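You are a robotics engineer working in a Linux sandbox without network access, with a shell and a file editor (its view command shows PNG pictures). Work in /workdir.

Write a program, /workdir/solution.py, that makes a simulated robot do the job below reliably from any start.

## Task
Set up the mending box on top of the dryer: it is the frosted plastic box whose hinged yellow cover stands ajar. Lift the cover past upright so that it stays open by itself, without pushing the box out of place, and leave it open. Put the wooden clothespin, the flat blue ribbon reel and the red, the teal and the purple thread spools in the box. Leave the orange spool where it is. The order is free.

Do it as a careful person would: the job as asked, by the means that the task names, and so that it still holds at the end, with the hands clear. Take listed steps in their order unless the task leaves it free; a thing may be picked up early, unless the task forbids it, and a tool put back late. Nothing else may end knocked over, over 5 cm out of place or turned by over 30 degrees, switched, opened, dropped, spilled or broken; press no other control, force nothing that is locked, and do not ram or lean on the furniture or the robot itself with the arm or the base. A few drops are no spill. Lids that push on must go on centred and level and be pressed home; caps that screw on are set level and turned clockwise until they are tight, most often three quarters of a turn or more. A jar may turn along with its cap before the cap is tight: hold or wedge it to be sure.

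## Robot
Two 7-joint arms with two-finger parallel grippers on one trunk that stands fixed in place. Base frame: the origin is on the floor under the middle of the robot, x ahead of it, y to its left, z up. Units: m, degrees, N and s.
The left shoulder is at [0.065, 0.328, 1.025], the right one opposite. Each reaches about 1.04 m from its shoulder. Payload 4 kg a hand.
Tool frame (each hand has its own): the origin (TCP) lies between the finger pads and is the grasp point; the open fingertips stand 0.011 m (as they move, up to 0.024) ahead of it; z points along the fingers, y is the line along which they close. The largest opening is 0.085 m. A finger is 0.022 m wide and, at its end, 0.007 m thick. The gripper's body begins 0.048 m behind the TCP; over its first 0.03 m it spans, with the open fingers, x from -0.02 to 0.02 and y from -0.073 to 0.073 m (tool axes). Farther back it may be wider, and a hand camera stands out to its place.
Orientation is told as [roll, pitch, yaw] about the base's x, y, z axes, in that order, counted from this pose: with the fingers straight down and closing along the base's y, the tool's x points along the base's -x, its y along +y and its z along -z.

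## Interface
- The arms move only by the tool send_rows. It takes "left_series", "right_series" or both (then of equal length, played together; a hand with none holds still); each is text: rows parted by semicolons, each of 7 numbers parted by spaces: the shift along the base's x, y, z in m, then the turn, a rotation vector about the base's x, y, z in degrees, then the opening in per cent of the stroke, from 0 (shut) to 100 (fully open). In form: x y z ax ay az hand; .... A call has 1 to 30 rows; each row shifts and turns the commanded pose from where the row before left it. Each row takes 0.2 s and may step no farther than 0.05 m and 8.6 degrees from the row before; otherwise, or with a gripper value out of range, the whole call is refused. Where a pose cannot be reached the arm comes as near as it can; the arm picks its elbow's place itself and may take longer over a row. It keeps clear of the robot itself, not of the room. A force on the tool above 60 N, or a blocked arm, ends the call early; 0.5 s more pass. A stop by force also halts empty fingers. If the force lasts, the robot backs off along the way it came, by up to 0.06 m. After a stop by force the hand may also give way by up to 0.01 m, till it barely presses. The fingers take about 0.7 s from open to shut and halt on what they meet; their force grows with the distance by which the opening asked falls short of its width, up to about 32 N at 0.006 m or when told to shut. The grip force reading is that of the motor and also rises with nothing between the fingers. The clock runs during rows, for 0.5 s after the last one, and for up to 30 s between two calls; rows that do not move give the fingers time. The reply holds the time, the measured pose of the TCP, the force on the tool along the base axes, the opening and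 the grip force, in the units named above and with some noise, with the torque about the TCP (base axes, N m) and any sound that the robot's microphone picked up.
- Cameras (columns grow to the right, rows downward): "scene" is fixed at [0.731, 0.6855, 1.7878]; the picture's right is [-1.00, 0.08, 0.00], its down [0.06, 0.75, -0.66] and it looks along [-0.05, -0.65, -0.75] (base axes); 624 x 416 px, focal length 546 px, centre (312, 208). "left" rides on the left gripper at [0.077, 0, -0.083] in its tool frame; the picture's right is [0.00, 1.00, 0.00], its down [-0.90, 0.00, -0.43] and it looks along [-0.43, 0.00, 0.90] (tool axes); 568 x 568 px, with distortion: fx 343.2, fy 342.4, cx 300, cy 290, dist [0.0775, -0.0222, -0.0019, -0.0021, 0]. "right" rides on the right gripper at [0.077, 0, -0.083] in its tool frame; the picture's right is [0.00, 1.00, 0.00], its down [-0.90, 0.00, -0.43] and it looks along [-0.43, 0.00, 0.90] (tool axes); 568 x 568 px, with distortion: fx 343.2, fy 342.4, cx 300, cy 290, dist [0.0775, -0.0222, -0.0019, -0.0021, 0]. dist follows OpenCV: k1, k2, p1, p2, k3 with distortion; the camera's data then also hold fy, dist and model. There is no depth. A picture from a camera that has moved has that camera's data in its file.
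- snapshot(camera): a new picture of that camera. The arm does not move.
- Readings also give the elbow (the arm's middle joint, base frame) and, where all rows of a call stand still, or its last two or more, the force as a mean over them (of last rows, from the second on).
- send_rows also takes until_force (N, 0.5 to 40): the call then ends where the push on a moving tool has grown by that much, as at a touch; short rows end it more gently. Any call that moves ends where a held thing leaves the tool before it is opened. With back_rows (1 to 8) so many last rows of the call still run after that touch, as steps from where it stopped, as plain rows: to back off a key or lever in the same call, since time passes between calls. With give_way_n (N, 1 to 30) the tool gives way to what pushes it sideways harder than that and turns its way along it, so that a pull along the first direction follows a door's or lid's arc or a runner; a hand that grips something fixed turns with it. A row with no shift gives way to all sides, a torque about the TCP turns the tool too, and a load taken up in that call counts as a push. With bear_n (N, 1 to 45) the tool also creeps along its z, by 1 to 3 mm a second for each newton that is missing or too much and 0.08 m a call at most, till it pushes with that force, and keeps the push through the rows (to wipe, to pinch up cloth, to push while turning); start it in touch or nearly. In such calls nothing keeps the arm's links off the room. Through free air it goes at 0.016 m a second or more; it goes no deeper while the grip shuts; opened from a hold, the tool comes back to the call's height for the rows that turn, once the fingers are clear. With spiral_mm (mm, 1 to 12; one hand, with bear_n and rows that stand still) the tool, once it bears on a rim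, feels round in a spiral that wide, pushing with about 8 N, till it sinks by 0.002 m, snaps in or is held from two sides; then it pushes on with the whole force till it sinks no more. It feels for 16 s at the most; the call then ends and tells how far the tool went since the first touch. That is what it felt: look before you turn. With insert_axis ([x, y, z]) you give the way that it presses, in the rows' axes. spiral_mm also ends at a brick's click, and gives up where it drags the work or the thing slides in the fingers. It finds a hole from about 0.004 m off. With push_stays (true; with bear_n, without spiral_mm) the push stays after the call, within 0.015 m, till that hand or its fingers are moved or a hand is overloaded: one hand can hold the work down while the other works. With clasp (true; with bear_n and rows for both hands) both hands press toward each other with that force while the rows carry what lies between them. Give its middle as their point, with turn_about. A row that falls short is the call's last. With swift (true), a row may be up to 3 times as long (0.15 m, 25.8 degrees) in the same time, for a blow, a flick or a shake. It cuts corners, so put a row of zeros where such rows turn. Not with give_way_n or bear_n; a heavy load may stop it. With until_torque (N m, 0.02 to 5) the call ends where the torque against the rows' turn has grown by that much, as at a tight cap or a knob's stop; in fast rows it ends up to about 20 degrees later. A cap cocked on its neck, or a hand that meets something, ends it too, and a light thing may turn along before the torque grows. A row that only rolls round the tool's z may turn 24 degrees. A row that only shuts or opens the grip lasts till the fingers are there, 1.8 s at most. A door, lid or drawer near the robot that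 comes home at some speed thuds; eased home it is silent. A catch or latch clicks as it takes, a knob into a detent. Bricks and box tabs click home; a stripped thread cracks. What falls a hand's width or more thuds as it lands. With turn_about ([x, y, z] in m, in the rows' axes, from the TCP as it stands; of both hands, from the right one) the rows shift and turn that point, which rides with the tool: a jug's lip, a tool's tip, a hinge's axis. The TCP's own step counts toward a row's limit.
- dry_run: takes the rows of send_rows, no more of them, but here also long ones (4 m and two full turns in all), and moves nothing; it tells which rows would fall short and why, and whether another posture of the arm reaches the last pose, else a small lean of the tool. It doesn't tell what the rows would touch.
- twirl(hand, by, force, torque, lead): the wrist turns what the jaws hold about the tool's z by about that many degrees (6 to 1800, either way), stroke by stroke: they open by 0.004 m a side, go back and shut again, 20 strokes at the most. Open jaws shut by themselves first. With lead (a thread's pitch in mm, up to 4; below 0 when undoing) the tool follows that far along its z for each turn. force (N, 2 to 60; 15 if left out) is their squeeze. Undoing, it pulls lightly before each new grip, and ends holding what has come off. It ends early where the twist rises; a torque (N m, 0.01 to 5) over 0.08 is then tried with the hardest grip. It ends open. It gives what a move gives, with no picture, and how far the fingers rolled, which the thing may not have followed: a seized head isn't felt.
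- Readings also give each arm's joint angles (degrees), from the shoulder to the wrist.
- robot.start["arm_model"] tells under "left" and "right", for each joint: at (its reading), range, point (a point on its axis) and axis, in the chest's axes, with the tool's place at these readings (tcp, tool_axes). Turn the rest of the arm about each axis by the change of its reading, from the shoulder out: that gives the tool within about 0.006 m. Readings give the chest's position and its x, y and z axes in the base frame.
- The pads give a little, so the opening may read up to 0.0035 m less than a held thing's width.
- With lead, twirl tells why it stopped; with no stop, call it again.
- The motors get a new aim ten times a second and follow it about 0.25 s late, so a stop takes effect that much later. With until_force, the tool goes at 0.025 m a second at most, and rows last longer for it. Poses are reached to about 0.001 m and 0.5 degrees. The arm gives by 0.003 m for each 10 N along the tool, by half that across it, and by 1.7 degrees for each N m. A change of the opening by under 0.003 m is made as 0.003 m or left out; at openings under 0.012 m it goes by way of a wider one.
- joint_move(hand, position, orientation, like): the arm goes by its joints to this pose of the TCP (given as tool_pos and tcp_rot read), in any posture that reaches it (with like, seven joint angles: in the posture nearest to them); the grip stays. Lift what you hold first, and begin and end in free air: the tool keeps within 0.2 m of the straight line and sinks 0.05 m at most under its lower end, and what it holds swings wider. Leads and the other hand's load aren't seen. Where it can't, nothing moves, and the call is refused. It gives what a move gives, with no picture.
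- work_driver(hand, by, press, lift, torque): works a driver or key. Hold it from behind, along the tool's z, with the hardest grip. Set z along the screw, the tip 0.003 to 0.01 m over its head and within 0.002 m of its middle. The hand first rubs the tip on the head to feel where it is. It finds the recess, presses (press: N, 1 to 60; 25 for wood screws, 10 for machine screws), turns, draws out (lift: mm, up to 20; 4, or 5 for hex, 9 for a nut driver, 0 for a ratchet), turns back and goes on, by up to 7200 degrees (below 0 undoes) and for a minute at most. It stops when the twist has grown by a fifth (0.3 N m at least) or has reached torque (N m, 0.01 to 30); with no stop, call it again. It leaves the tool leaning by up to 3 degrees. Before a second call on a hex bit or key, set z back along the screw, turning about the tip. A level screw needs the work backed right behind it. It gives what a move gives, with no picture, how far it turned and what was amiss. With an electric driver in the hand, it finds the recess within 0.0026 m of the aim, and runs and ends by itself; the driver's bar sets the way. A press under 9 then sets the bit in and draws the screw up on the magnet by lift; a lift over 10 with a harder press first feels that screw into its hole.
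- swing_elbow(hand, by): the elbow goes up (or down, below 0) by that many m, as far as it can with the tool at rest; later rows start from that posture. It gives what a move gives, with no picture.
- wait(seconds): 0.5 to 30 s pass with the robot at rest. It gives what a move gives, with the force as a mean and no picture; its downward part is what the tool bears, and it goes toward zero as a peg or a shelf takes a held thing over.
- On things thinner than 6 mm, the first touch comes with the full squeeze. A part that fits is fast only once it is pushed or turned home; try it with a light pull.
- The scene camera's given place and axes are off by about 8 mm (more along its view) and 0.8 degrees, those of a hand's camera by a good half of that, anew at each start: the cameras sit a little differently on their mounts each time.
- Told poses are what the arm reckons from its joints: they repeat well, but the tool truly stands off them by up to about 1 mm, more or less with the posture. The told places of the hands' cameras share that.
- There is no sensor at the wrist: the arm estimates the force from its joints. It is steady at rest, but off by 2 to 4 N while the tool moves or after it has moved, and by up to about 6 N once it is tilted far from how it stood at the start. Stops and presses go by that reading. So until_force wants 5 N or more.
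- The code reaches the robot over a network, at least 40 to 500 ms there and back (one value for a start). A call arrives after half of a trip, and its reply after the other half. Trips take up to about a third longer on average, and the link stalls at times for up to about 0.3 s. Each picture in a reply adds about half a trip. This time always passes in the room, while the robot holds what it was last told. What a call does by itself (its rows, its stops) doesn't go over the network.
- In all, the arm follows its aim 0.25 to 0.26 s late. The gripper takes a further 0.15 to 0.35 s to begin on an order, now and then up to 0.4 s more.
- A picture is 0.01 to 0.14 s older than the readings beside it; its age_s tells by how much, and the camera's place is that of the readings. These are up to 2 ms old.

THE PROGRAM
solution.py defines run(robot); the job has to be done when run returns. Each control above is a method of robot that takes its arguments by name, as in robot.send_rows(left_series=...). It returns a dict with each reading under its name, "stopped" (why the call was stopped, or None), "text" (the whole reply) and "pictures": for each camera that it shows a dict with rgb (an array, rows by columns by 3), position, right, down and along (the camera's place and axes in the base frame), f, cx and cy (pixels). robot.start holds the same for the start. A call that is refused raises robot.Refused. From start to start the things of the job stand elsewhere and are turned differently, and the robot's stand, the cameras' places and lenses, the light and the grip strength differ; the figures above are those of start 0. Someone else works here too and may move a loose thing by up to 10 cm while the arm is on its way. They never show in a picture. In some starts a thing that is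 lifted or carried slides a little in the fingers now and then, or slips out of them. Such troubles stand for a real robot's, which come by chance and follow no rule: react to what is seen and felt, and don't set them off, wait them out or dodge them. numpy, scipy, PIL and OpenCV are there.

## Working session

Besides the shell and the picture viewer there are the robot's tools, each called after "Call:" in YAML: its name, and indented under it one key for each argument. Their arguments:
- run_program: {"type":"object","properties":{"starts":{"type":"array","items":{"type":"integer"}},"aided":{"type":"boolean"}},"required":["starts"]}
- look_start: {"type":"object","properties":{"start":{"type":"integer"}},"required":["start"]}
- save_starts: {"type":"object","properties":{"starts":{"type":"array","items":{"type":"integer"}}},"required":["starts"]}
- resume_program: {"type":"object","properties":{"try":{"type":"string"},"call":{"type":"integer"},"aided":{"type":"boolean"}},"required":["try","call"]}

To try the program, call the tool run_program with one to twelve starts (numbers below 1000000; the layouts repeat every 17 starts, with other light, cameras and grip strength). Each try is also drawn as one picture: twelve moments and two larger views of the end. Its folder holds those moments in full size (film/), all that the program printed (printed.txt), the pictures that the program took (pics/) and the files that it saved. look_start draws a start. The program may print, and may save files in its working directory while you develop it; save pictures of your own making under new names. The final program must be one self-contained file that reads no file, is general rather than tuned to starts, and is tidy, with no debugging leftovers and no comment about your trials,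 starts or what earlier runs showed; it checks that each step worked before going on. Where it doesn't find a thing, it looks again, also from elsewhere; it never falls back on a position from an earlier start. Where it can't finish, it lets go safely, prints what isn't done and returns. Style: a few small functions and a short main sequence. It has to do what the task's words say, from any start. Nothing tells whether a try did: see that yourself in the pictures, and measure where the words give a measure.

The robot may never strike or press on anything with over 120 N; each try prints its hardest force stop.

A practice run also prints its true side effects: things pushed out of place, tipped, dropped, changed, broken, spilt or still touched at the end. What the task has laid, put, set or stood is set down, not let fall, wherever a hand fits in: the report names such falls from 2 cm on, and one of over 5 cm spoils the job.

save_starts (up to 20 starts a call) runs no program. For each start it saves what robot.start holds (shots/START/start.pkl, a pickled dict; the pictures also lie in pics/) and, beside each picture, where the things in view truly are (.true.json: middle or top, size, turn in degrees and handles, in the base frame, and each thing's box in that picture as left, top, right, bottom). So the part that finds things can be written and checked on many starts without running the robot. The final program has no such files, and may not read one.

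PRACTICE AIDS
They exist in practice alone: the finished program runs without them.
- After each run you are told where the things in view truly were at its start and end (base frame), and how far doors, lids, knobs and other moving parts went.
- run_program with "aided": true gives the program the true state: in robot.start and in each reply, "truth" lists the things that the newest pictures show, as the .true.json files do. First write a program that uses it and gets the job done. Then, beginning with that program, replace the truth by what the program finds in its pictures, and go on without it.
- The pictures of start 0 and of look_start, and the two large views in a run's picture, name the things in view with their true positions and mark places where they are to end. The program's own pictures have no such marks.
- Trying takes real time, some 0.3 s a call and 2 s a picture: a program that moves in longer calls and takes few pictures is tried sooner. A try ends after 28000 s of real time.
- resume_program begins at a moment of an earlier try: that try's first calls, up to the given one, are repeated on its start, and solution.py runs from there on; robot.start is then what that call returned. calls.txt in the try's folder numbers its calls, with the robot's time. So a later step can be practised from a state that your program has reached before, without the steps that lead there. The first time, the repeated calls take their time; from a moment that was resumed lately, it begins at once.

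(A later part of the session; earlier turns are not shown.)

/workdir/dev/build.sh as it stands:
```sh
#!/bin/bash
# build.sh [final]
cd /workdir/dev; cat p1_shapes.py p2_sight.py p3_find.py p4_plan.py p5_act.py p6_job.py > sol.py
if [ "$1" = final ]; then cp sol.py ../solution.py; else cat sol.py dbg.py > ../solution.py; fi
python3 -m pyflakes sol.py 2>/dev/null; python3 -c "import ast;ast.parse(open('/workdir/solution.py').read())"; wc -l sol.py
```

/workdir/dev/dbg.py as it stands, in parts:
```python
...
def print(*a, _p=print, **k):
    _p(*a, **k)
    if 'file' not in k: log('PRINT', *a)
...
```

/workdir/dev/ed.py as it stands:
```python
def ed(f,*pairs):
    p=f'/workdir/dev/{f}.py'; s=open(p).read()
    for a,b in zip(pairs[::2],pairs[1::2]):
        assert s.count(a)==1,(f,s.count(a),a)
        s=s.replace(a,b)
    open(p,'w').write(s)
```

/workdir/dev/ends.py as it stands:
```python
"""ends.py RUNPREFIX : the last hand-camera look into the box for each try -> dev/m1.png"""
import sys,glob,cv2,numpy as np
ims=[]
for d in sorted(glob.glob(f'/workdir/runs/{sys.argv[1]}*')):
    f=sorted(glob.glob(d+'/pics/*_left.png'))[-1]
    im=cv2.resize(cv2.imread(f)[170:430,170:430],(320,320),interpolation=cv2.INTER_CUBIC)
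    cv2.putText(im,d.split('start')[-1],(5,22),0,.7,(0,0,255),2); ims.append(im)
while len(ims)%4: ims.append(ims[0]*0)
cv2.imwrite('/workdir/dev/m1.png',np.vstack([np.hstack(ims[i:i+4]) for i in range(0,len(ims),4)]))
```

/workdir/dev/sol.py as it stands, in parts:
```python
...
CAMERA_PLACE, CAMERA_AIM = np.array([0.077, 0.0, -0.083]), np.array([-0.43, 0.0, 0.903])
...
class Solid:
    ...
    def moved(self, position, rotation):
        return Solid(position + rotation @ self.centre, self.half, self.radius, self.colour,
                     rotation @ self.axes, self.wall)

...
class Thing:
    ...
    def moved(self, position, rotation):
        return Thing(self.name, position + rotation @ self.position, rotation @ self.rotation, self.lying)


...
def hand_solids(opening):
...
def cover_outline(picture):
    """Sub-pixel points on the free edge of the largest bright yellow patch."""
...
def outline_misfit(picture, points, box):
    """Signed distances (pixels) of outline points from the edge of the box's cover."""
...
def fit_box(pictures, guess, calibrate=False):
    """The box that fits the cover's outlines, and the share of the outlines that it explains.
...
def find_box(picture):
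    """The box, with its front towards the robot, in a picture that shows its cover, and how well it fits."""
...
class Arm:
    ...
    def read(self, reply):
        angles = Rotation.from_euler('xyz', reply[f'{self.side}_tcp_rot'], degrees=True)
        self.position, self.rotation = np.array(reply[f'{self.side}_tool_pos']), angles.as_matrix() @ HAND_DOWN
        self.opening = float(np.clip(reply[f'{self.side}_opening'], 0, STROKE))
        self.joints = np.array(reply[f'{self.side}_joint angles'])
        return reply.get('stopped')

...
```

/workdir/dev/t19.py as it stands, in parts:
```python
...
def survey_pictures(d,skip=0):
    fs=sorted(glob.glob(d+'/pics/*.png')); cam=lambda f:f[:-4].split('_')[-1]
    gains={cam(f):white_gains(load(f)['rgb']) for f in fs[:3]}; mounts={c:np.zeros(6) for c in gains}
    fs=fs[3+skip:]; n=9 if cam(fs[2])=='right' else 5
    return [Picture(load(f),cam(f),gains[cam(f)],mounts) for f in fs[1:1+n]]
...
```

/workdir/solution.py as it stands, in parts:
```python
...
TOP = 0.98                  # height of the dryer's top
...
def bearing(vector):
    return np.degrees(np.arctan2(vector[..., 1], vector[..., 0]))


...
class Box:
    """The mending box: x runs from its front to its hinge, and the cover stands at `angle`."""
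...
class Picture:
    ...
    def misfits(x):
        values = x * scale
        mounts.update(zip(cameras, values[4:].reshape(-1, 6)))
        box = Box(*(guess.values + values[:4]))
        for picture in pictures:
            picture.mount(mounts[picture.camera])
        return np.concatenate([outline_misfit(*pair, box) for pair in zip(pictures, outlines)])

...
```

View /workdir/dev/m0.png

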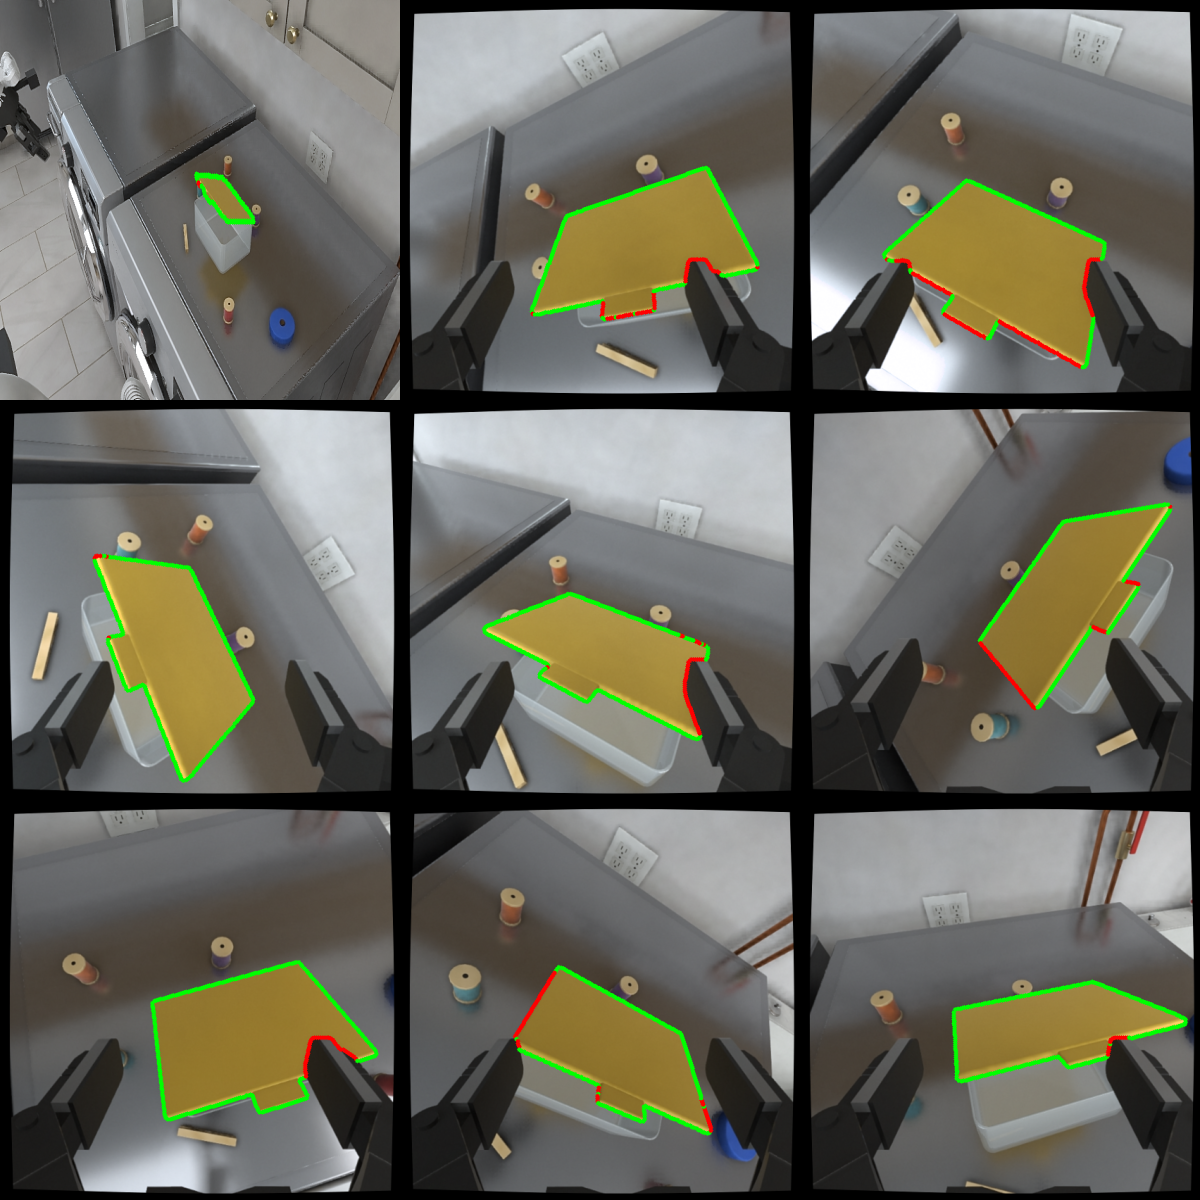

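```bash
cd /workdir/dev; export OMP_NUM_THREADS=1 OPENBLAS_NUM_THREADS=1; cat > t20.py <<'EOF'
import sys
src=open('/workdir/dev/t19.py').read().split("if __name__")[0]; exec(src)
C=np.array([[0,1,0],[-.903,0,-.43],[-.43,0,.903]]).T
for d in [g for a in sys.argv[1:] for g in sorted(glob.glob(f'/workdir/runs/{a}*'))]:
    P=survey_pictures(d)
    for p in P[1:]:
        R=p.told[1]@C.T; p.hand=[s.moved(p.told[0]-R@CAMERA_PLACE,R) for s in hand_solids(.085)]
    b0,s0=find_box(P[0]); b1,s1=fit_box(P[1:],b0); b,s=fit_box(P,b1,True)
    e=np.concatenate([abs(outline_misfit(p,cover_outline(p),b)) for p in P])
    print(d[-4:],'scene %.2f'%s0,b.values,'shares',np.array([np.mean(e<t) for t in (1.5,2,2.5,3)]),flush=True)
EOF
python3 t20.py 016_start200 > s1.txt & python3 t20.py 016_start201 > s2.txt; wait; cat s1.txt s2.txt
```

```text
2004 scene 0.99 [  0.862   0.015 -45.162  29.08 ] shares [0.999 1.    1.    1.   ]
2005 scene 1.00 [ 0.851  0.069 -0.014 28.867] shares [0.989 0.997 0.999 1.   ]
2006 scene 1.00 [ 0.849  0.121  0.052 29.084] shares [0.999 1.    1.    1.   ]
2007 scene 1.00 [ 0.551  0.569  0.088 29.159] shares [1. 1. 1. 1.]
2008 scene 0.96 [ 0.849  0.12   0.014 29.112] shares [0.998 1.    1.    1.   ]
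2009 scene 1.00 [ 0.849  0.069  0.128 29.163] shares [0.887 0.956 0.98  0.994]
2010 scene 0.99 [  0.862   0.014 -45.354  29.575] shares [0.994 0.998 1.    1.   ]
2011 scene 1.00 [  0.791   0.014 -45.199  29.271] shares [0.988 0.995 0.997 0.997]
2012 scene 1.00 [  0.791   0.015 -45.083  29.354] shares [0.988 0.99  0.991 0.991]
2013 scene 1.00 [ 0.849  0.119 -0.134 29.247] shares [0.999 1.    1.    1.   ]
2014 scene 1.00 [ 0.85   0.07  -0.045 29.096] shares [0.996 1.    1.    1.   ]
2015 scene 0.97 [ 0.851  0.069 -0.04  29.098] shares [0.858 0.923 0.98  0.996]
```

```bash
cd /workdir/dev; python3 - <<'EOF'
from ed import ed
ed('p2_sight', "np.mean(abs(misfits(x)) < 1.5)", "np.mean(abs(misfits(x)) < (2.5 if calibrate else 1.5))",
"""    guesses = [Box(0, 0, bearing(middle) + yaw, angle) for yaw in range(-75, 76, 15) for angle in (15, 30, 60, 90, 120)]
""",
"""    guesses = [Box(0, 0, bearing(middle) + yaw, angle)
               for yaw in range(-75, 76, 15) for angle in (15, 30, 60, 90, 120)]
""")
ed('p6_job', """(box.position, box.rotation), [(-0.22, 0.08), (-0.3, 0.3)], lambda spots: TOP, preference, near)""",
"""(box.position, box.rotation), [(-0.22, 0.08), (-0.3, 0.3)],
                        lambda spots: TOP, preference, near)""")
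EOF
./build.sh final; md5sum ../solution.py
```

```text
1351 sol.py
9f568310a35e602b71676b2bcace3a49  ../solution.py
```

Call:
run_program:
  starts: [2993,2996,2998,2999,3001,3002,3003,3004,3005,3006,3007,3008]

```text
start 2993: the program ran to its end; ended at 320 s after 122 calls; force stops 0; side effects: none; picture: runs/017_start2993/film.png
truly, at the start (base frame, m): freezer box lid middle [0.556, 0.57, 1.105], turned to 28.8 degrees (shut 0.0, open 125.0); clothespin middle [0.54, 0.405, 0.983], turned -73.0 degrees; freezer box middle [0.55, 0.57, 1.025], turned -90.0 degrees; ribbon reel middle [0.806, 0.245, 0.99], turned 114.0 degrees; thread spool middle [0.609, 0.802, 1.002], turned -44.0 degrees; thread spool middle [0.582, 0.3, 1.002], turned 86.0 degrees; thread spool middle [0.454, 0.629, 1.002], turned 99.0 degrees; dryer program dial middle [0.246, 0.541, 0.902], turned to 0.0 degrees (shut 0.0, open 315.0); dryer power key middle [0.253, 0.624, 0.851], slid to -0.0 (shut 0.0, open 0.002); dryer start key middle [0.253, 0.451, 0.851], slid to -0.0 (shut 0.0, open 0.002); dryer more dry key middle [0.253, 0.368, 0.873], slid to -0.0 (shut 0.0, open 0.002); utility sponge middle [0.6, -0.63, 0.931]; washer chime key middle [0.253, 0.99, 0.873], slid to -0.0 (shut 0.0, open 0.002)
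truly, at the end (base frame, m): freezer box lid middle [0.641, 0.57, 1.132], turned to 115.9 degrees (shut 0.0, open 125.0); clothespin middle [0.555, 0.55, 1.007], turned -69.0 degrees; freezer box middle [0.551, 0.57, 1.025], turned -90.0 degrees; ribbon reel middle [0.545, 0.569, 0.994], turned 120.0 degrees; thread spool middle [0.585, 0.531, 1.006], turned -117.0 degrees; thread spool middle [0.575, 0.614, 1.006], turned 134.0 degrees; thread spool middle [0.558, 0.58, 1.026], turned 106.0 degrees; clothespin jaw middle [0.557, 0.551, 1.015], turned to -0.0 degrees (shut 0.0, open 16.0); dryer program dial middle [0.246, 0.541, 0.902], turned to 0.0 degrees (shut 0.0, open 315.0)
truly, parts that move: freezer box lid turns from 0 (shut) to 125 (open) degrees: 28.8 at the start, 28.8 to 115.9 on the way, 115.9 at the end; dryer program dial turns from 0 (shut) to 315 (open) degrees: 0 at the start, 0 to 0 on the way, 0 at the end; dryer power key slides from 0 (shut) to 2 (open) mm: -0 at the start, -0 to -0 on the way, -0 at the end; dryer start key slides from 0 (shut) to 2 (open) mm: -0 at the start, -0 to -0 on the way, -0 at the end; dryer more dry key slides from 0 (shut) to 2 (open) mm: -0 at the start, -0 to -0 on the way, -0 at the end; washer chime key slides from 0 (shut) to 2 (open) mm: -0 at the start, -0 to -0 on the way, -0 at the end; clothespin jaw turns from 0 (shut) to 16 (open) degrees: -0 at the start, -0 to -0 on the way, -0 at the end; washer water valve turns from -90 (shut) to 0 (open) degrees: 0 at the start, 0 to 0 on the way, 0 at the end
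Done.

start 2996: the program ran to its end; ended at 462 s after 143 calls; force stops 0; side effects: none; picture: runs/017_start2996/film.png
truly, at the start (base frame, m): freezer box lid middle [0.867, 0.01, 1.105], turned to 28.8 degrees (shut 0.0, open 125.0); clothespin middle [0.641, -0.074, 0.983], turned -38.0 degrees; freezer box middle [0.863, 0.014, 1.025], turned -135.0 degrees; ribbon reel middle [0.756, -0.22, 0.99], turned 54.0 degrees; thread spool middle [0.812, 0.197, 1.002], turned 103.0 degrees; thread spool middle [0.8, -0.273, 1.002], turned 9.0 degrees; thread spool middle [0.948, 0.098, 1.002], turned 158.0 degrees; dryer program dial middle [0.627, 0.209, 0.902], turned to 0.0 degrees (shut 0.0, open 315.0); dryer more dry key middle [0.51, 0.081, 0.873], slid to -0.0 (shut 0.0, open 0.002); dryer start key middle [0.569, 0.14, 0.851], slid to -0.0 (shut 0.0, open 0.002); clothespin jaw middle [0.643, -0.072, 0.991], turned to -0.0 degrees (shut 0.0, open 16.0); dryer low heat key middle [0.47, 0.041, 0.873], slid to -0.0 (shut 0.0, open 0.002); dryer chime key middle [0.429, 0.001, 0.873], slid to -0.0 (shut 0.0, open 0.002); dryer power key middle [0.691, 0.262, 0.851], slid to -0.0 (shut 0.0, open 0.002)
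truly, at the end (base frame, m): freezer box lid middle [0.928, -0.052, 1.131], turned to 118.1 degrees (shut 0.0, open 125.0); clothespin middle [0.866, -0.008, 1.007], turned 46.0 degrees; freezer box middle [0.863, 0.013, 1.025], turned -135.0 degrees; ribbon reel middle [0.876, 0.008, 0.994], turned 60.0 degrees; thread spool middle [0.83, -0.018, 1.006], turned 78.0 degrees; thread spool middle [0.896, 0.001, 1.026], turned 17.0 degrees; thread spool middle [0.866, 0.027, 1.026], turned -165.0 degrees; dryer program dial middle [0.627, 0.209, 0.902], turned to 0.0 degrees (shut 0.0, open 315.0)
truly, parts that move: freezer box lid turns from 0 (shut) to 125 (open) degrees: 28.8 at the start, 28.8 to 118.1 on the way, 118.1 at the end; dryer program dial turns from 0 (shut) to 315 (open) degrees: 0 at the start, 0 to 0 on the way, 0 at the end; dryer more dry key slides from 0 (shut) to 2 (open) mm: -0 at the start, -0 to -0 on the way, -0 at the end; dryer start key slides from 0 (shut) to 2 (open) mm: -0 at the start, -0 to -0 on the way, -0 at the end; clothespin jaw turns from 0 (shut) to 16 (open) degrees: -0 at the start, -0 to -0 on the way, -0 at the end; dryer low heat key slides from 0 (shut) to 2 (open) mm: -0 at the start, -0 to -0 on the way, -0 at the end; dryer chime key slides from 0 (shut) to 2 (open) mm: -0 at the start, -0 to -0 on the way, -0 at the end; dryer power key slides from 0 (shut) to 2 (open) mm: -0 at the start, -0 to -0 on the way, -0 at the end
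Trouble: the fingers missed the clothespin
Done.

start 2998: the program ran to its end; ended at 422 s after 154 calls; force stops 0; side effects: none; picture: runs/017_start2998/film.png
truly, at the start (base frame, m): freezer box lid middle [0.796, 0.01, 1.105], turned to 28.8 degrees (shut 0.0, open 125.0); clothespin middle [0.65, 0.03, 0.983], turned -138.0 degrees; freezer box middle [0.792, 0.014, 1.025], turned -135.0 degrees; ribbon reel middle [0.775, -0.342, 0.99], turned -150.0 degrees; thread spool middle [0.991, -0.007, 1.002], turned -24.0 degrees; thread spool middle [0.746, -0.151, 1.002], turned 4.0 degrees; thread spool middle [0.738, 0.19, 1.002], turned -36.0 degrees; dryer program dial middle [0.556, 0.209, 0.902], turned to 0.0 degrees (shut 0.0, open 315.0); dryer start key middle [0.498, 0.14, 0.851], slid to -0.0 (shut 0.0, open 0.002); dryer more dry key middle [0.439, 0.081, 0.873], slid to -0.0 (shut 0.0, open 0.002); dryer power key middle [0.62, 0.262, 0.851], slid to -0.0 (shut 0.0, open 0.002); dryer low heat key middle [0.399, 0.041, 0.873], slid to -0.0 (shut 0.0, open 0.002); clothespin jaw middle [0.651, 0.029, 0.991], turned to -0.0 degrees (shut 0.0, open 16.0); washer water valve middle [0.835, -0.623, 1.113], turned to 0.0 degrees (shut -90.0, open 0.0)
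truly, at the end (base frame, m): freezer box lid middle [0.858, -0.052, 1.13], turned to 118.9 degrees (shut 0.0, open 125.0); freezer box middle [0.792, 0.014, 1.025], turned -135.0 degrees; ribbon reel middle [0.794, 0.013, 0.994], turned -127.0 degrees; thread spool middle [0.784, 0.034, 1.026], turned -59.0 degrees; thread spool middle [0.847, 0.028, 1.006], turned 23.0 degrees; thread spool middle [0.811, 0.011, 1.026], turned -49.0 degrees
truly, parts that move: freezer box lid turns from 0 (shut) to 125 (open) degrees: 28.8 at the start, 28.8 to 118.9 on the way, 118.9 at the end; dryer program dial turns from 0 (shut) to 315 (open) degrees: 0 at the start, 0 to 0 on the way, 0 at the end; dryer start key slides from 0 (shut) to 2 (open) mm: -0 at the start, -0 to -0 on the way, -0 at the end; dryer more dry key slides from 0 (shut) to 2 (open) mm: -0 at the start, -0 to -0 on the way, -0 at the end; dryer power key slides from 0 (shut) to 2 (open) mm: -0 at the start, -0 to -0 on the way, -0 at the end; dryer low heat key slides from 0 (shut) to 2 (open) mm: -0 at the start, -0 to -0 on the way, -0 at the end; clothespin jaw turns from 0 (shut) to 16 (open) degrees: -0 at the start, -0 to -0 on the way, -0 at the end; washer water valve turns from -90 (shut) to 0 (open) degrees: 0 at the start, 0 to 0 on the way, 0 at the end
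Done.

start 2999: the program ran to its end; ended at 451 s after 157 calls; force stops 0; side effects: none; picture: runs/017_start2999/film.png
truly, at the start (base frame, m): freezer box lid middle [0.856, 0.12, 1.105], turned to 28.8 degrees (shut 0.0, open 125.0); clothespin middle [0.913, -0.021, 0.983], turned -97.0 degrees; freezer box middle [0.85, 0.12, 1.025], turned -90.0 degrees; ribbon reel middle [1.05, -0.191, 0.99], turned 135.0 degrees; thread spool middle [0.724, 0.171, 1.002], turned -118.0 degrees; thread spool middle [0.743, -0.106, 1.002], turned -165.0 degrees; thread spool middle [0.946, 0.35, 1.002], turned 170.0 degrees; dryer chime key middle [0.553, -0.196, 0.873], slid to -0.0 (shut 0.0, open 0.002); dryer power key middle [0.553, 0.174, 0.851], slid to -0.0 (shut 0.0, open 0.002); dryer low heat key middle [0.553, -0.139, 0.873], slid to -0.0 (shut 0.0, open 0.002); washer chime key middle [0.553, 0.54, 0.873], slid to -0.0 (shut 0.0, open 0.002); dryer program dial middle [0.546, 0.091, 0.902], turned to 0.0 degrees (shut 0.0, open 315.0); dryer more dry key middle [0.553, -0.082, 0.873], slid to -0.0 (shut 0.0, open 0.002); washer soak key middle [0.553, 0.597, 0.873], slid to -0.0 (shut 0.0, open 0.002); washer hot key middle [0.553, 0.654, 0.873], slid to -0.0 (shut 0.0, open 0.002)
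truly, at the end (base frame, m): freezer box lid middle [0.944, 0.12, 1.13], turned to 119.0 degrees (shut 0.0, open 125.0); freezer box middle [0.851, 0.12, 1.025], turned -90.0 degrees; ribbon reel middle [0.858, 0.122, 0.994], turned 177.0 degrees; thread spool middle [0.839, 0.117, 1.026], turned -112.0 degrees; thread spool middle [0.882, 0.074, 1.006], turned -160.0 degrees; thread spool middle [0.876, 0.118, 1.026], turned 140.0 degrees; dryer chime key middle [0.553, -0.196, 0.873], slid to -0.0 (shut 0.0, open 0.002)
truly, parts that move: freezer box lid turns from 0 (shut) to 125 (open) degrees: 28.8 at the start, 28.8 to 119 on the way, 119 at the end; dryer chime key slides from 0 (shut) to 2 (open) mm: -0 at the start, -0 to -0 on the way, -0 at the end; dryer power key slides from 0 (shut) to 2 (open) mm: -0 at the start, -0 to -0 on the way, -0 at the end; dryer low heat key slides from 0 (shut) to 2 (open) mm: -0 at the start, -0 to -0 on the way, -0 at the end; washer chime key slides from 0 (shut) to 2 (open) mm: -0 at the start, -0 to -0 on the way, -0 at the end; dryer program dial turns from 0 (shut) to 315 (open) degrees: 0 at the start, 0 to 0 on the way, 0 at the end; dryer more dry key slides from 0 (shut) to 2 (open) mm: -0 at the start, -0 to -0 on the way, -0 at the end; washer soak key slides from 0 (shut) to 2 (open) mm: -0 at the start, -0 to -0 on the way, -0 at the end
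Done.

start 3001: the program ran to its end; ended at 602 s after 193 calls; force stops 0; side effects: none; picture: runs/017_start3001/film.png
truly, at the start (base frame, m): freezer box lid middle [0.856, 0.07, 1.105], turned to 28.8 degrees (shut 0.0, open 125.0); clothespin middle [0.753, 0.139, 0.983], turned 153.0 degrees; freezer box middle [0.85, 0.07, 1.025], turned -90.0 degrees; ribbon reel middle [0.855, -0.206, 0.99], turned -146.0 degrees; thread spool middle [0.979, 0.053, 1.002], turned -17.0 degrees; thread spool middle [0.746, -0.102, 1.002], turned 9.0 degrees; thread spool middle [0.877, 0.233, 1.002], turned 33.0 degrees; dryer chime key middle [0.553, -0.246, 0.873], slid to -0.0 (shut 0.0, open 0.002); dryer low heat key middle [0.553, -0.189, 0.873], slid to -0.0 (shut 0.0, open 0.002); washer chime key middle [0.553, 0.49, 0.873], slid to -0.0 (shut 0.0, open 0.002); dryer more dry key middle [0.553, -0.132, 0.873], slid to -0.0 (shut 0.0, open 0.002); washer soak key middle [0.553, 0.547, 0.873], slid to -0.0 (shut 0.0, open 0.002); dryer power key middle [0.553, 0.124, 0.851], slid to -0.0 (shut 0.0, open 0.002); dryer program dial middle [0.546, 0.041, 0.902], turned to 0.0 degrees (shut 0.0, open 315.0); washer hot key middle [0.553, 0.604, 0.873], slid to -0.0 (shut 0.0, open 0.002); dryer start key middle [0.553, -0.049, 0.851], slid to -0.0 (shut 0.0, open 0.002)
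truly, at the end (base frame, m): freezer box lid middle [0.947, 0.069, 1.131], turned to 118.3 degrees (shut 0.0, open 125.0); clothespin middle [0.869, 0.085, 1.007], turned 95.0 degrees; freezer box middle [0.855, 0.068, 1.025], turned -89.0 degrees; ribbon reel middle [0.863, 0.067, 0.994], turned -86.0 degrees; thread spool middle [0.895, 0.114, 1.006], turned -28.0 degrees; thread spool middle [0.879, 0.058, 1.026], turned 20.0 degrees; thread spool middle [0.843, 0.057, 1.026], turned 24.0 degrees; dryer chime key middle [0.553, -0.246, 0.873], slid to -0.0 (shut 0.0, open 0.002); dryer low heat key middle [0.553, -0.189, 0.873], slid to -0.0 (shut 0.0, open 0.002)
truly, parts that move: freezer box lid turns from 0 (shut) to 125 (open) degrees: 28.8 at the start, 28.4 to 118.3 on the way, 118.3 at the end; dryer chime key slides from 0 (shut) to 2 (open) mm: -0 at the start, -0 to -0 on the way, -0 at the end; dryer low heat key slides from 0 (shut) to 2 (open) mm: -0 at the start, -0 to -0 on the way, -0 at the end; washer chime key slides from 0 (shut) to 2 (open) mm: -0 at the start, -0 to -0 on the way, -0 at the end; dryer more dry key slides from 0 (shut) to 2 (open) mm: -0 at the start, -0 to -0 on the way, -0 at the end; washer soak key slides from 0 (shut) to 2 (open) mm: -0 at the start, -0 to -0 on the way, -0 at the end; dryer power key slides from 0 (shut) to 2 (open) mm: -0 at the start, -0 to -0 on the way, -0 at the end; dryer program dial turns from 0 (shut) to 315 (open) degrees: 0 at the start, 0 to 0 on the way, 0 at the end
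Trouble: it found no way there; nothing moved
Done.

start 3002: the program ran to its end; ended at 417 s after 139 calls; force stops 0; side effects: none; picture: runs/017_start3002/film.png
truly, at the start (base frame, m): freezer box lid middle [0.856, 0.07, 1.105], turned to 28.8 degrees (shut 0.0, open 125.0); clothespin middle [0.858, -0.12, 0.983], turned 9.0 degrees; freezer box middle [0.85, 0.07, 1.025], turned -90.0 degrees; ribbon reel middle [0.933, -0.137, 0.99], turned 161.0 degrees; thread spool middle [0.872, 0.185, 1.002], turned 178.0 degrees; thread spool middle [0.704, -0.12, 1.002], turned 162.0 degrees; thread spool middle [0.718, 0.093, 1.002], turned 119.0 degrees; dryer chime key middle [0.553, -0.246, 0.873], slid to -0.0 (shut 0.0, open 0.002); dryer low heat key middle [0.553, -0.189, 0.873], slid to -0.0 (shut 0.0, open 0.002); washer chime key middle [0.553, 0.49, 0.873], slid to -0.0 (shut 0.0, open 0.002); dryer more dry key middle [0.553, -0.132, 0.873], slid to -0.0 (shut 0.0, open 0.002); washer soak key middle [0.553, 0.547, 0.873], slid to -0.0 (shut 0.0, open 0.002); dryer power key middle [0.553, 0.124, 0.851], slid to -0.0 (shut 0.0, open 0.002); dryer program dial middle [0.546, 0.041, 0.902], turned to 0.0 degrees (shut 0.0, open 315.0); washer hot key middle [0.553, 0.604, 0.873], slid to -0.0 (shut 0.0, open 0.002); dryer start key middle [0.553, -0.049, 0.851], slid to -0.0 (shut 0.0, open 0.002)
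truly, at the end (base frame, m): freezer box lid middle [0.943, 0.07, 1.13], turned to 118.8 degrees (shut 0.0, open 125.0); clothespin middle [0.869, 0.095, 1.007], turned 101.0 degrees; freezer box middle [0.851, 0.07, 1.025], turned -90.0 degrees; ribbon reel middle [0.865, 0.073, 0.994], turned 178.0 degrees; thread spool middle [0.845, 0.066, 1.026], turned -130.0 degrees; thread spool middle [0.882, 0.022, 1.006], turned 164.0 degrees; thread spool middle [0.877, 0.063, 1.026], turned 122.0 degrees; dryer chime key middle [0.553, -0.246, 0.873], slid to -0.0 (shut 0.0, open 0.002); dryer low heat key middle [0.553, -0.189, 0.873], slid to -0.0 (shut 0.0, open 0.002)
truly, parts that move: freezer box lid turns from 0 (shut) to 125 (open) degrees: 28.8 at the start, 28.8 to 118.8 on the way, 118.8 at the end; dryer chime key slides from 0 (shut) to 2 (open) mm: -0 at the start, -0 to -0 on the way, -0 at the end; dryer low heat key slides from 0 (shut) to 2 (open) mm: -0 at the start, -0 to -0 on the way, -0 at the end; washer chime key slides from 0 (shut) to 2 (open) mm: -0 at the start, -0 to -0 on the way, -0 at the end; dryer more dry key slides from 0 (shut) to 2 (open) mm: -0 at the start, -0 to -0 on the way, -0 at the end; washer soak key slides from 0 (shut) to 2 (open) mm: -0 at the start, -0 to -0 on the way, -0 at the end; dryer power key slides from 0 (shut) to 2 (open) mm: -0 at the start, -0 to -0 on the way, -0 at the end; dryer program dial turns from 0 (shut) to 315 (open) degrees: 0 at the start, 0 to 0 on the way, 0 at the end
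Done.

start 3003: the program ran to its end; ended at 423 s after 135 calls; force stops 0; side effects: none; picture: runs/017_start3003/film.png
truly, at the start (base frame, m): freezer box lid middle [0.796, 0.01, 1.105], turned to 28.8 degrees (shut 0.0, open 125.0); clothespin middle [0.615, -0.085, 0.983], turned 172.0 degrees; freezer box middle [0.792, 0.014, 1.025], turned -135.0 degrees; ribbon reel middle [0.863, -0.29, 0.99], turned -73.0 degrees; thread spool middle [0.859, 0.241, 1.002], turned 115.0 degrees; thread spool middle [0.497, -0.1, 1.002], turned 31.0 degrees; thread spool middle [0.721, 0.119, 1.002], turned -164.0 degrees; dryer program dial middle [0.556, 0.209, 0.902], turned to 0.0 degrees (shut 0.0, open 315.0); dryer start key middle [0.498, 0.14, 0.851], slid to -0.0 (shut 0.0, open 0.002); dryer more dry key middle [0.439, 0.081, 0.873], slid to -0.0 (shut 0.0, open 0.002); clothespin jaw middle [0.615, -0.087, 0.991], turned to -0.0 degrees (shut 0.0, open 16.0); dryer power key middle [0.62, 0.262, 0.851], slid to -0.0 (shut 0.0, open 0.002); dryer low heat key middle [0.399, 0.041, 0.873], slid to -0.0 (shut 0.0, open 0.002)
truly, at the end (base frame, m): freezer box lid middle [0.858, -0.051, 1.131], turned to 117.8 degrees (shut 0.0, open 125.0); freezer box middle [0.792, 0.013, 1.025], turned -135.0 degrees; ribbon reel middle [0.794, 0.014, 0.994], turned -67.0 degrees; thread spool middle [0.784, 0.037, 1.026], turned 86.0 degrees; thread spool middle [0.85, 0.027, 1.006], turned 65.0 degrees; thread spool middle [0.813, 0.013, 1.026], turned 179.0 degrees
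truly, parts that move: freezer box lid turns from 0 (shut) to 125 (open) degrees: 28.8 at the start, 28.8 to 117.8 on the way, 117.8 at the end; dryer program dial turns from 0 (shut) to 315 (open) degrees: 0 at the start, 0 to 0 on the way, 0 at the end; dryer start key slides from 0 (shut) to 2 (open) mm: -0 at the start, -0 to -0 on the way, -0 at the end; dryer more dry key slides from 0 (shut) to 2 (open) mm: -0 at the start, -0 to -0 on the way, -0 at the end; clothespin jaw turns from 0 (shut) to 16 (open) degrees: -0 at the start, -0 to 0.1 on the way, -0 at the end; dryer power key slides from 0 (shut) to 2 (open) mm: -0 at the start, -0 to -0 on the way, -0 at the end; dryer low heat key slides from 0 (shut) to 2 (open) mm: -0 at the start, -0 to -0 on the way, -0 at the end; washer water valve turns from -90 (shut) to 0 (open) degrees: 0 at the start, 0 to 0 on the way, 0 at the end
Done.

start 3004: the program ran to its end; ended at 388 s after 140 calls; force stops 0; side effects: none; picture: runs/017_start3004/film.png
truly, at the start (base frame, m): freezer box lid middle [0.856, 0.07, 1.105], turned to 28.8 degrees (shut 0.0, open 125.0); clothespin middle [0.734, 0.096, 0.983], turned 68.0 degrees; freezer box middle [0.85, 0.07, 1.025], turned -90.0 degrees; ribbon reel middle [0.927, -0.128, 0.99], turned 105.0 degrees; thread spool middle [0.787, 0.329, 1.002], turned 161.0 degrees; thread spool middle [0.847, -0.076, 1.002], turned 81.0 degrees; thread spool middle [0.813, 0.255, 1.002], turned -140.0 degrees; dryer chime key middle [0.553, -0.246, 0.873], slid to -0.0 (shut 0.0, open 0.002); dryer low heat key middle [0.553, -0.189, 0.873], slid to -0.0 (shut 0.0, open 0.002); washer chime key middle [0.553, 0.49, 0.873], slid to -0.0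 (shut 0.0, open 0.002); dryer more dry key middle [0.553, -0.132, 0.873], slid to -0.0 (shut 0.0, open 0.002); washer soak key middle [0.553, 0.547, 0.873], slid to -0.0 (shut 0.0, open 0.002); dryer power key middle [0.553, 0.124, 0.851], slid to -0.0 (shut 0.0, open 0.002); dryer program dial middle [0.546, 0.041, 0.902], turned to 0.0 degrees (shut 0.0, open 315.0); washer hot key middle [0.553, 0.604, 0.873], slid to -0.0 (shut 0.0, open 0.002); dryer start key middle [0.553, -0.049, 0.851], slid to -0.0 (shut 0.0, open 0.002)
truly, at the end (base frame, m): freezer box lid middle [0.943, 0.07, 1.131], turned to 118.0 degrees (shut 0.0, open 125.0); clothespin middle [0.862, 0.09, 1.007], turned 97.0 degrees; freezer box middle [0.851, 0.07, 1.025], turned -90.0 degrees; ribbon reel middle [0.858, 0.071, 0.994], turned 169.0 degrees; thread spool middle [0.838, 0.061, 1.026], turned 153.0 degrees; thread spool middle [0.877, 0.023, 1.006], turned 74.0 degrees; thread spool middle [0.875, 0.061, 1.026], turned -155.0 degrees; dryer chime key middle [0.553, -0.246, 0.873], slid to -0.0 (shut 0.0, open 0.002); dryer low heat key middle [0.553, -0.189, 0.873], slid to -0.0 (shut 0.0, open 0.002)
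truly, parts that move: freezer box lid turns from 0 (shut) to 125 (open) degrees: 28.8 at the start, 28.8 to 118 on the way, 118 at the end; dryer chime key slides from 0 (shut) to 2 (open) mm: -0 at the start, -0 to -0 on the way, -0 at the end; dryer low heat key slides from 0 (shut) to 2 (open) mm: -0 at the start, -0 to -0 on the way, -0 at the end; washer chime key slides from 0 (shut) to 2 (open) mm: -0 at the start, -0 to -0 on the way, -0 at the end; dryer more dry key slides from 0 (shut) to 2 (open) mm: -0 at the start, -0 to -0 on the way, -0 at the end; washer soak key slides from 0 (shut) to 2 (open) mm: -0 at the start, -0 to -0 on the way, -0 at the end; dryer power key slides from 0 (shut) to 2 (open) mm: -0 at the start, -0 to -0 on the way, -0 at the end; dryer program dial turns from 0 (shut) to 315 (open) degrees: 0 at the start, 0 to 0 on the way, 0 at the end
Done.

start 3005: the program ran to its end; ended at 398 s after 140 calls; force stops 0; side effects: none; picture: runs/017_start3005/film.png
truly, at the start (base frame, m): freezer box lid middle [0.796, 0.01, 1.105], turned to 28.8 degrees (shut 0.0, open 125.0); clothespin middle [0.624, -0.023, 0.983], turned -97.0 degrees; freezer box middle [0.792, 0.014, 1.025], turned -135.0 degrees; ribbon reel middle [0.566, -0.158, 0.99], turned -171.0 degrees; thread spool middle [0.984, -0.049, 1.002], turned 33.0 degrees; thread spool middle [0.465, -0.092, 1.002], turned -137.0 degrees; thread spool middle [0.723, 0.076, 1.002], turned 140.0 degrees; dryer program dial middle [0.556, 0.209, 0.902], turned to 0.0 degrees (shut 0.0, open 315.0); dryer start key middle [0.498, 0.14, 0.851], slid to -0.0 (shut 0.0, open 0.002); clothespin jaw middle [0.626, -0.023, 0.991], turned to -0.0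 degrees (shut 0.0, open 16.0); dryer more dry key middle [0.439, 0.081, 0.873], slid to -0.0 (shut 0.0, open 0.002); dryer power key middle [0.62, 0.262, 0.851], slid to -0.0 (shut 0.0, open 0.002); dryer low heat key middle [0.399, 0.041, 0.873], slid to -0.0 (shut 0.0, open 0.002); dryer chime key middle [0.359, 0.001, 0.873], slid to -0.0 (shut 0.0, open 0.002); washer water valve middle [0.835, -0.623, 1.113], turned to 0.0 degrees (shut -90.0, open 0.0)
truly, at the end (base frame, m): freezer box lid middle [0.858, -0.053, 1.131], turned to 118.3 degrees (shut 0.0, open 125.0); freezer box middle [0.793, 0.012, 1.025], turned -135.0 degrees; ribbon reel middle [0.797, 0.01, 0.994], turned -162.0 degrees; thread spool middle [0.789, 0.028, 1.026], turned -17.0 degrees; thread spool middle [0.848, 0.025, 1.006], turned -85.0 degrees; thread spool middle [0.816, 0.003, 1.026], turned 154.0 degrees; dryer program dial middle [0.556, 0.209, 0.902], turned to 0.0 degrees (shut 0.0, open 315.0)
truly, parts that move: freezer box lid turns from 0 (shut) to 125 (open) degrees: 28.8 at the start, 28.8 to 118.3 on the way, 118.3 at the end; dryer program dial turns from 0 (shut) to 315 (open) degrees: 0 at the start, 0 to 0 on the way, 0 at the end; dryer start key slides from 0 (shut) to 2 (open) mm: -0 at the start, -0 to -0 on the way, -0 at the end; clothespin jaw turns from 0 (shut) to 16 (open) degrees: -0 at the start, -0 to -0 on the way, -0 at the end; dryer more dry key slides from 0 (shut) to 2 (open) mm: -0 at the start, -0 to -0 on the way, -0 at the end; dryer power key slides from 0 (shut) to 2 (open) mm: -0 at the start, -0 to -0 on the way, -0 at the end; dryer low heat key slides from 0 (shut) to 2 (open) mm: -0 at the start, -0 to -0 on the way, -0 at the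 end; dryer chime key slides from 0 (shut) to 2 (open) mm: -0 at the start, -0 to -0 on the way, -0 at the end
Done.

start 3006: the program ran to its end; ended at 462 s after 156 calls; force stops 0; side effects: none; picture: runs/017_start3006/film.png
truly, at the start (base frame, m): freezer box lid middle [0.867, 0.081, 1.105], turned to 28.8 degrees (shut 0.0, open 125.0); freezer box middle [0.863, 0.085, 1.025], turned -135.0 degrees; ribbon reel middle [0.936, -0.17, 0.99], turned -42.0 degrees; thread spool middle [0.826, 0.287, 1.002], turned -175.0 degrees; thread spool middle [0.622, -0.144, 1.002], turned -66.0 degrees; thread spool middle [0.972, 0.03, 1.002], turned -93.0 degrees; dryer more dry key middle [0.51, 0.152, 0.873], slid to -0.0 (shut 0.0, open 0.002); dryer program dial middle [0.627, 0.28, 0.902], turned to 0.0 degrees (shut 0.0, open 315.0); dryer low heat key middle [0.47, 0.112, 0.873], slid to -0.0 (shut 0.0, open 0.002); dryer start key middle [0.569, 0.21, 0.851], slid to -0.0 (shut 0.0, open 0.002); dryer chime key middle [0.429, 0.071, 0.873], slid to -0.0 (shut 0.0, open 0.002); dryer power key middle [0.691, 0.333, 0.851], slid to -0.0 (shut 0.0, open 0.002)
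truly, at the end (base frame, m): freezer box lid middle [0.929, 0.018, 1.13], turned to 118.8 degrees (shut 0.0, open 125.0); freezer box middle [0.863, 0.084, 1.025], turned -135.0 degrees; ribbon reel middle [0.875, 0.078, 0.994], turned -26.0 degrees; thread spool middle [0.935, 0.096, 1.006], turned -160.0 degrees; thread spool middle [0.895, 0.085, 1.026], turned -46.0 degrees; thread spool middle [0.857, 0.086, 1.026], turned -135.0 degrees; dryer program dial middle [0.627, 0.28, 0.902], turned to 0.0 degrees (shut 0.0, open 315.0); dryer more dry key middle [0.51, 0.152, 0.873], slid to -0.0 (shut 0.0, open 0.002); tap spout middle [0.589, -0.759, 1.13], turned to 0.0 degrees (shut 0.0, open 60.0)
truly, parts that move: freezer box lid turns from 0 (shut) to 125 (open) degrees: 28.8 at the start, 28.8 to 118.8 on the way, 118.8 at the end; dryer more dry key slides from 0 (shut) to 2 (open) mm: -0 at the start, -0 to -0 on the way, -0 at the end; dryer program dial turns from 0 (shut) to 315 (open) degrees: 0 at the start, 0 to 0 on the way, 0 at the end; dryer low heat key slides from 0 (shut) to 2 (open) mm: -0 at the start, -0 to -0 on the way, -0 at the end; dryer start key slides from 0 (shut) to 2 (open) mm: -0 at the start, -0 to -0 on the way, -0 at the end; dryer chime key slides from 0 (shut) to 2 (open) mm: -0 at the start, -0 to -0 on the way, -0 at the end; dryer power key slides from 0 (shut) to 2 (open) mm: -0 at the start, -0 to -0 on the way, -0 at the end; tap spout turns from 0 (shut) to 60 (open) degrees: 0 at the start, 0 to 0 on the way, 0 at the end
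Done.

start 3007: the program ran to its end; ended at 427 s after 156 calls; force stops 0; side effects: none; picture: runs/017_start3007/film.png
truly, at the start (base frame, m): freezer box lid middle [0.867, 0.01, 1.105], turned to 28.8 degrees (shut 0.0, open 125.0); clothespin middle [0.648, -0.19, 0.983], turned -90.0 degrees; freezer box middle [0.863, 0.014, 1.025], turned -135.0 degrees; ribbon reel middle [0.777, -0.373, 0.99], turned -103.0 degrees; thread spool middle [0.98, 0.136, 1.002], turned -90.0 degrees; thread spool middle [0.734, -0.051, 1.002], turned 106.0 degrees; thread spool middle [0.718, 0.1, 1.002], turned -18.0 degrees; clothespin jaw middle [0.651, -0.19, 0.991], turned to -0.0 degrees (shut 0.0, open 16.0); dryer program dial middle [0.627, 0.209, 0.902], turned to 0.0 degrees (shut 0.0, open 315.0); dryer more dry key middle [0.51, 0.081, 0.873], slid to -0.0 (shut 0.0, open 0.002); dryer start key middle [0.569, 0.14, 0.851], slid to -0.0 (shut 0.0, open 0.002); dryer low heat key middle [0.47, 0.041, 0.873], slid to -0.0 (shut 0.0, open 0.002); dryer power key middle [0.691, 0.262, 0.851], slid to -0.0 (shut 0.0, open 0.002)
truly, at the end (base frame, m): freezer box lid middle [0.93, -0.053, 1.131], turned to 118.4 degrees (shut 0.0, open 125.0); clothespin middle [0.863, -0.017, 1.007], turned -134.0 degrees; freezer box middle [0.864, 0.012, 1.025], turned -135.0 degrees; ribbon reel middle [0.88, 0.0, 0.994], turned -54.0 degrees; thread spool middle [0.85, -0.055, 1.006], turned -130.0 degrees; thread spool middle [0.902, 0.0, 1.026], turned 109.0 degrees; thread spool middle [0.866, 0.013, 1.026], turned -28.0 degrees; dryer program dial middle [0.627, 0.209, 0.902], turned to 0.0 degrees (shut 0.0, open 315.0)
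truly, parts that move: freezer box lid turns from 0 (shut) to 125 (open) degrees: 28.8 at the start, 28.8 to 118.4 on the way, 118.4 at the end; clothespin jaw turns from 0 (shut) to 16 (open) degrees: -0 at the start, -0 to 0.1 on the way, -0 at the end; dryer program dial turns from 0 (shut) to 315 (open) degrees: 0 at the start, 0 to 0 on the way, 0 at the end; dryer more dry key slides from 0 (shut) to 2 (open) mm: -0 at the start, -0 to -0 on the way, -0 at the end; dryer start key slides from 0 (shut) to 2 (open) mm: -0 at the start, -0 to -0 on the way, -0 at the end; dryer low heat key slides from 0 (shut) to 2 (open) mm: -0 at the start, -0 to -0 on the way, -0 at the end; dryer power key slides from 0 (shut) to 2 (open) mm: -0 at the start, -0 to -0 on the way, -0 at the end; washer water valve turns from -90 (shut) to 0 (open) degrees: 0 at the start, 0 to 0 on the way, 0 at the end
Done.

start 3008: the program ran to its end; ended at 454 s after 157 calls; force stops 0; side effects: none; picture: runs/017_start3008/film.png
truly, at the start (base frame, m): freezer box lid middle [0.856, 0.07, 1.105], turned to 28.8 degrees (shut 0.0, open 125.0); clothespin middle [0.903, -0.114, 0.983], turned 98.0 degrees; freezer box middle [0.85, 0.07, 1.025], turned -90.0 degrees; ribbon reel middle [0.797, -0.252, 0.99], turned -77.0 degrees; thread spool middle [0.956, 0.31, 1.002], turned 130.0 degrees; thread spool middle [0.689, -0.124, 1.002], turned 94.0 degrees; thread spool middle [0.811, 0.186, 1.002], turned 52.0 degrees; dryer chime key middle [0.553, -0.246, 0.873], slid to -0.0 (shut 0.0, open 0.002); dryer low heat key middle [0.553, -0.189, 0.873], slid to -0.0 (shut 0.0, open 0.002); washer chime key middle [0.553, 0.49, 0.873], slid to -0.0 (shut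 0.0, open 0.002); dryer more dry key middle [0.553, -0.132, 0.873], slid to -0.0 (shut 0.0, open 0.002); washer soak key middle [0.553, 0.547, 0.873], slid to -0.0 (shut 0.0, open 0.002); dryer power key middle [0.553, 0.124, 0.851], slid to -0.0 (shut 0.0, open 0.002); dryer program dial middle [0.546, 0.041, 0.902], turned to 0.0 degrees (shut 0.0, open 315.0); washer hot key middle [0.553, 0.604, 0.873], slid to -0.0 (shut 0.0, open 0.002); dryer start key middle [0.553, -0.049, 0.851], slid to -0.0 (shut 0.0, open 0.002)
truly, at the end (base frame, m): freezer box lid middle [0.943, 0.07, 1.131], turned to 118.1 degrees (shut 0.0, open 125.0); freezer box middle [0.851, 0.071, 1.025], turned -90.0 degrees; ribbon reel middle [0.857, 0.071, 0.994], turned -15.0 degrees; thread spool middle [0.836, 0.065, 1.026], turned 130.0 degrees; thread spool middle [0.881, 0.025, 1.006], turned 81.0 degrees; thread spool middle [0.874, 0.065, 1.026], turned 101.0 degrees; dryer chime key middle [0.553, -0.246, 0.873], slid to -0.0 (shut 0.0, open 0.002); dryer low heat key middle [0.553, -0.189, 0.873], slid to -0.0 (shut 0.0, open 0.002)
truly, parts that move: freezer box lid turns from 0 (shut) to 125 (open) degrees: 28.8 at the start, 28.8 to 118.1 on the way, 118.1 at the end; dryer chime key slides from 0 (shut) to 2 (open) mm: -0 at the start, -0 to -0 on the way, -0 at the end; dryer low heat key slides from 0 (shut) to 2 (open) mm: -0 at the start, -0 to -0 on the way, -0 at the end; washer chime key slides from 0 (shut) to 2 (open) mm: -0 at the start, -0 to -0 on the way, -0 at the end; dryer more dry key slides from 0 (shut) to 2 (open) mm: -0 at the start, -0 to -0 on the way, -0 at the end; washer soak key slides from 0 (shut) to 2 (open) mm: -0 at the start, -0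 to -0 on the way, -0 at the end; dryer power key slides from 0 (shut) to 2 (open) mm: -0 at the start, -0 to -0 on the way, -0 at the end; dryer program dial turns from 0 (shut) to 315 (open) degrees: 0 at the start, 0 to 0 on the way, 0 at the end
Done.
```

```bash
cd /workdir; md5sum solution.py; python3 dev/ends.py 017; sed -n 30,125p runs/017_start3001/calls.txt | awk '{printf "%s:%s:%s ", $1,$2,$4}'; echo; ls runs/017_start3001/pics | grep png | tr '\n' ' '; echo; ls runs/017_start2996/pics | grep png | tr '\n' ' '
```

```text
9f568310a35e602b71676b2bcace3a49  solution.py
30:70.9:dry_run 31:73.8:send_rows 32:74.2:snapshot 33:109.2:send_rows 34:110.3:joint_move 35:110.8:dry_run 36:118.4:send_rows 37:118.7:snapshot 38:124.2:send_rows 39:125.8:send_rows 40:128.1:send_rows 41:128.4:snapshot 42:135.5:send_rows 43:135.9:snapshot 44:142.4:send_rows 45:143.9:send_rows 46:146.6:send_rows 47:148.3:send_rows 48:148.6:snapshot 49:154.3:send_rows 50:166.7:joint_move 51:167.2:dry_run 52:172.4:send_rows 53:172.8:snapshot 54:177.8:send_rows 55:179.2:send_rows 56:182.3:send_rows 57:183.7:send_rows 58:185.9:send_rows 59:186.3:snapshot 60:197.2:send_rows 61:198.4:joint_move 62:198.9:dry_run 63:207.2:send_rows 64:207.6:snapshot 65:212.9:send_rows 66:214.7:send_rows 67:217.1:send_rows 68:217.4:snapshot 69:224.4:send_rows 70:224.8:snapshot 71:231.2:send_rows 72:232.7:send_rows 73:235.1:send_rows 74:236.7:send_rows 75:237.1:snapshot 76:244.5:send_rows 77:261.3:joint_move 78:261.8:dry_run 79:267.6:send_rows 80:267.9:snapshot 81:275.0:send_rows 82:280.3:send_rows 83:287.7:send_rows 84:290.7:joint_move 85:295.5:send_rows 86:295.9:snapshot 87:297.5:dry_run 88:300.1:send_rows 89:300.4:snapshot 90:312.3:send_rows 91:316.7:joint_move 92:317.2:dry_run 93:322.4:send_rows 94:322.8:snapshot 95:327.7:send_rows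 96:329.9:send_rows 97:332.4:send_rows 98:332.7:snapshot 99:339.3:send_rows 100:339.6:snapshot 101:346.4:send_rows 102:347.9:send_rows 103:350.3:send_rows 104:351.7:send_rows 105:352.2:snapshot 106:357.2:send_rows 107:358.4:joint_move 108:358.9:dry_run 109:363.9:send_rows 110:364.2:snapshot 111:369.1:send_rows 112:370.5:send_rows 113:373.7:send_rows 114:375.2:send_rows 115:377.4:send_rows 116:377.8:snapshot 117:380.2:dry_run 118:384.2:send_rows 119:384.5:snapshot 120:389.8:send_rows 121:391.8:send_rows 122:394.0:send_rows 123:394.4:snapshot 124:401.9:send_rows 125:402.2:snapshot 
000_left.png 000_right.png 000_scene.png 007_scene.png 008_scene.png 012_right.png 016_right.png 019_right.png 023_right.png 030_left.png 034_left.png 038_left.png 041_left.png 049_right.png 054_right.png 057_right.png 063_right.png 070_left.png 077_left.png 083_right.png 088_right.png 091_right.png 097_right.png 104_left.png 112_left.png 115_left.png 121_right.png 126_right.png 128_right.png 134_right.png 139_left.png 146_left.png 149_left.png 154_left.png 156_left.png 162_left.png 165_left.png 169_left.png 172_left.png 177_left.png 180_left.png 185_left.png 187_left.png 193_left.png 196_left.png 200_left.png 203_left.png 208_left.png 211_left.png 216_left.png 218_left.png 224_left.png 227_left.png 230_scene.png 
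000_left.png 000_right.png 000_scene.png 007_scene.png 008_scene.png 012_right.png 016_right.png 020_right.png 024_right.png 031_left.png 035_left.png 039_left.png 042_left.png 049_left.png 056_left.png 060_left.png 063_left.png 068_left.png 071_left.png 077_left.png 081_left.png 087_left.png 091_left.png 096_left.png 099_left.png 105_left.png 108_left.png 113_left.png 116_left.png 121_left.png 125_left.png 129_left.png 132_left.png 137_left.png 142_left.png 147_left.png 150_left.png 155_left.png 158_left.png 163_left.png 166_left.png 171_left.png 174_left.png 178_scene.png 
```

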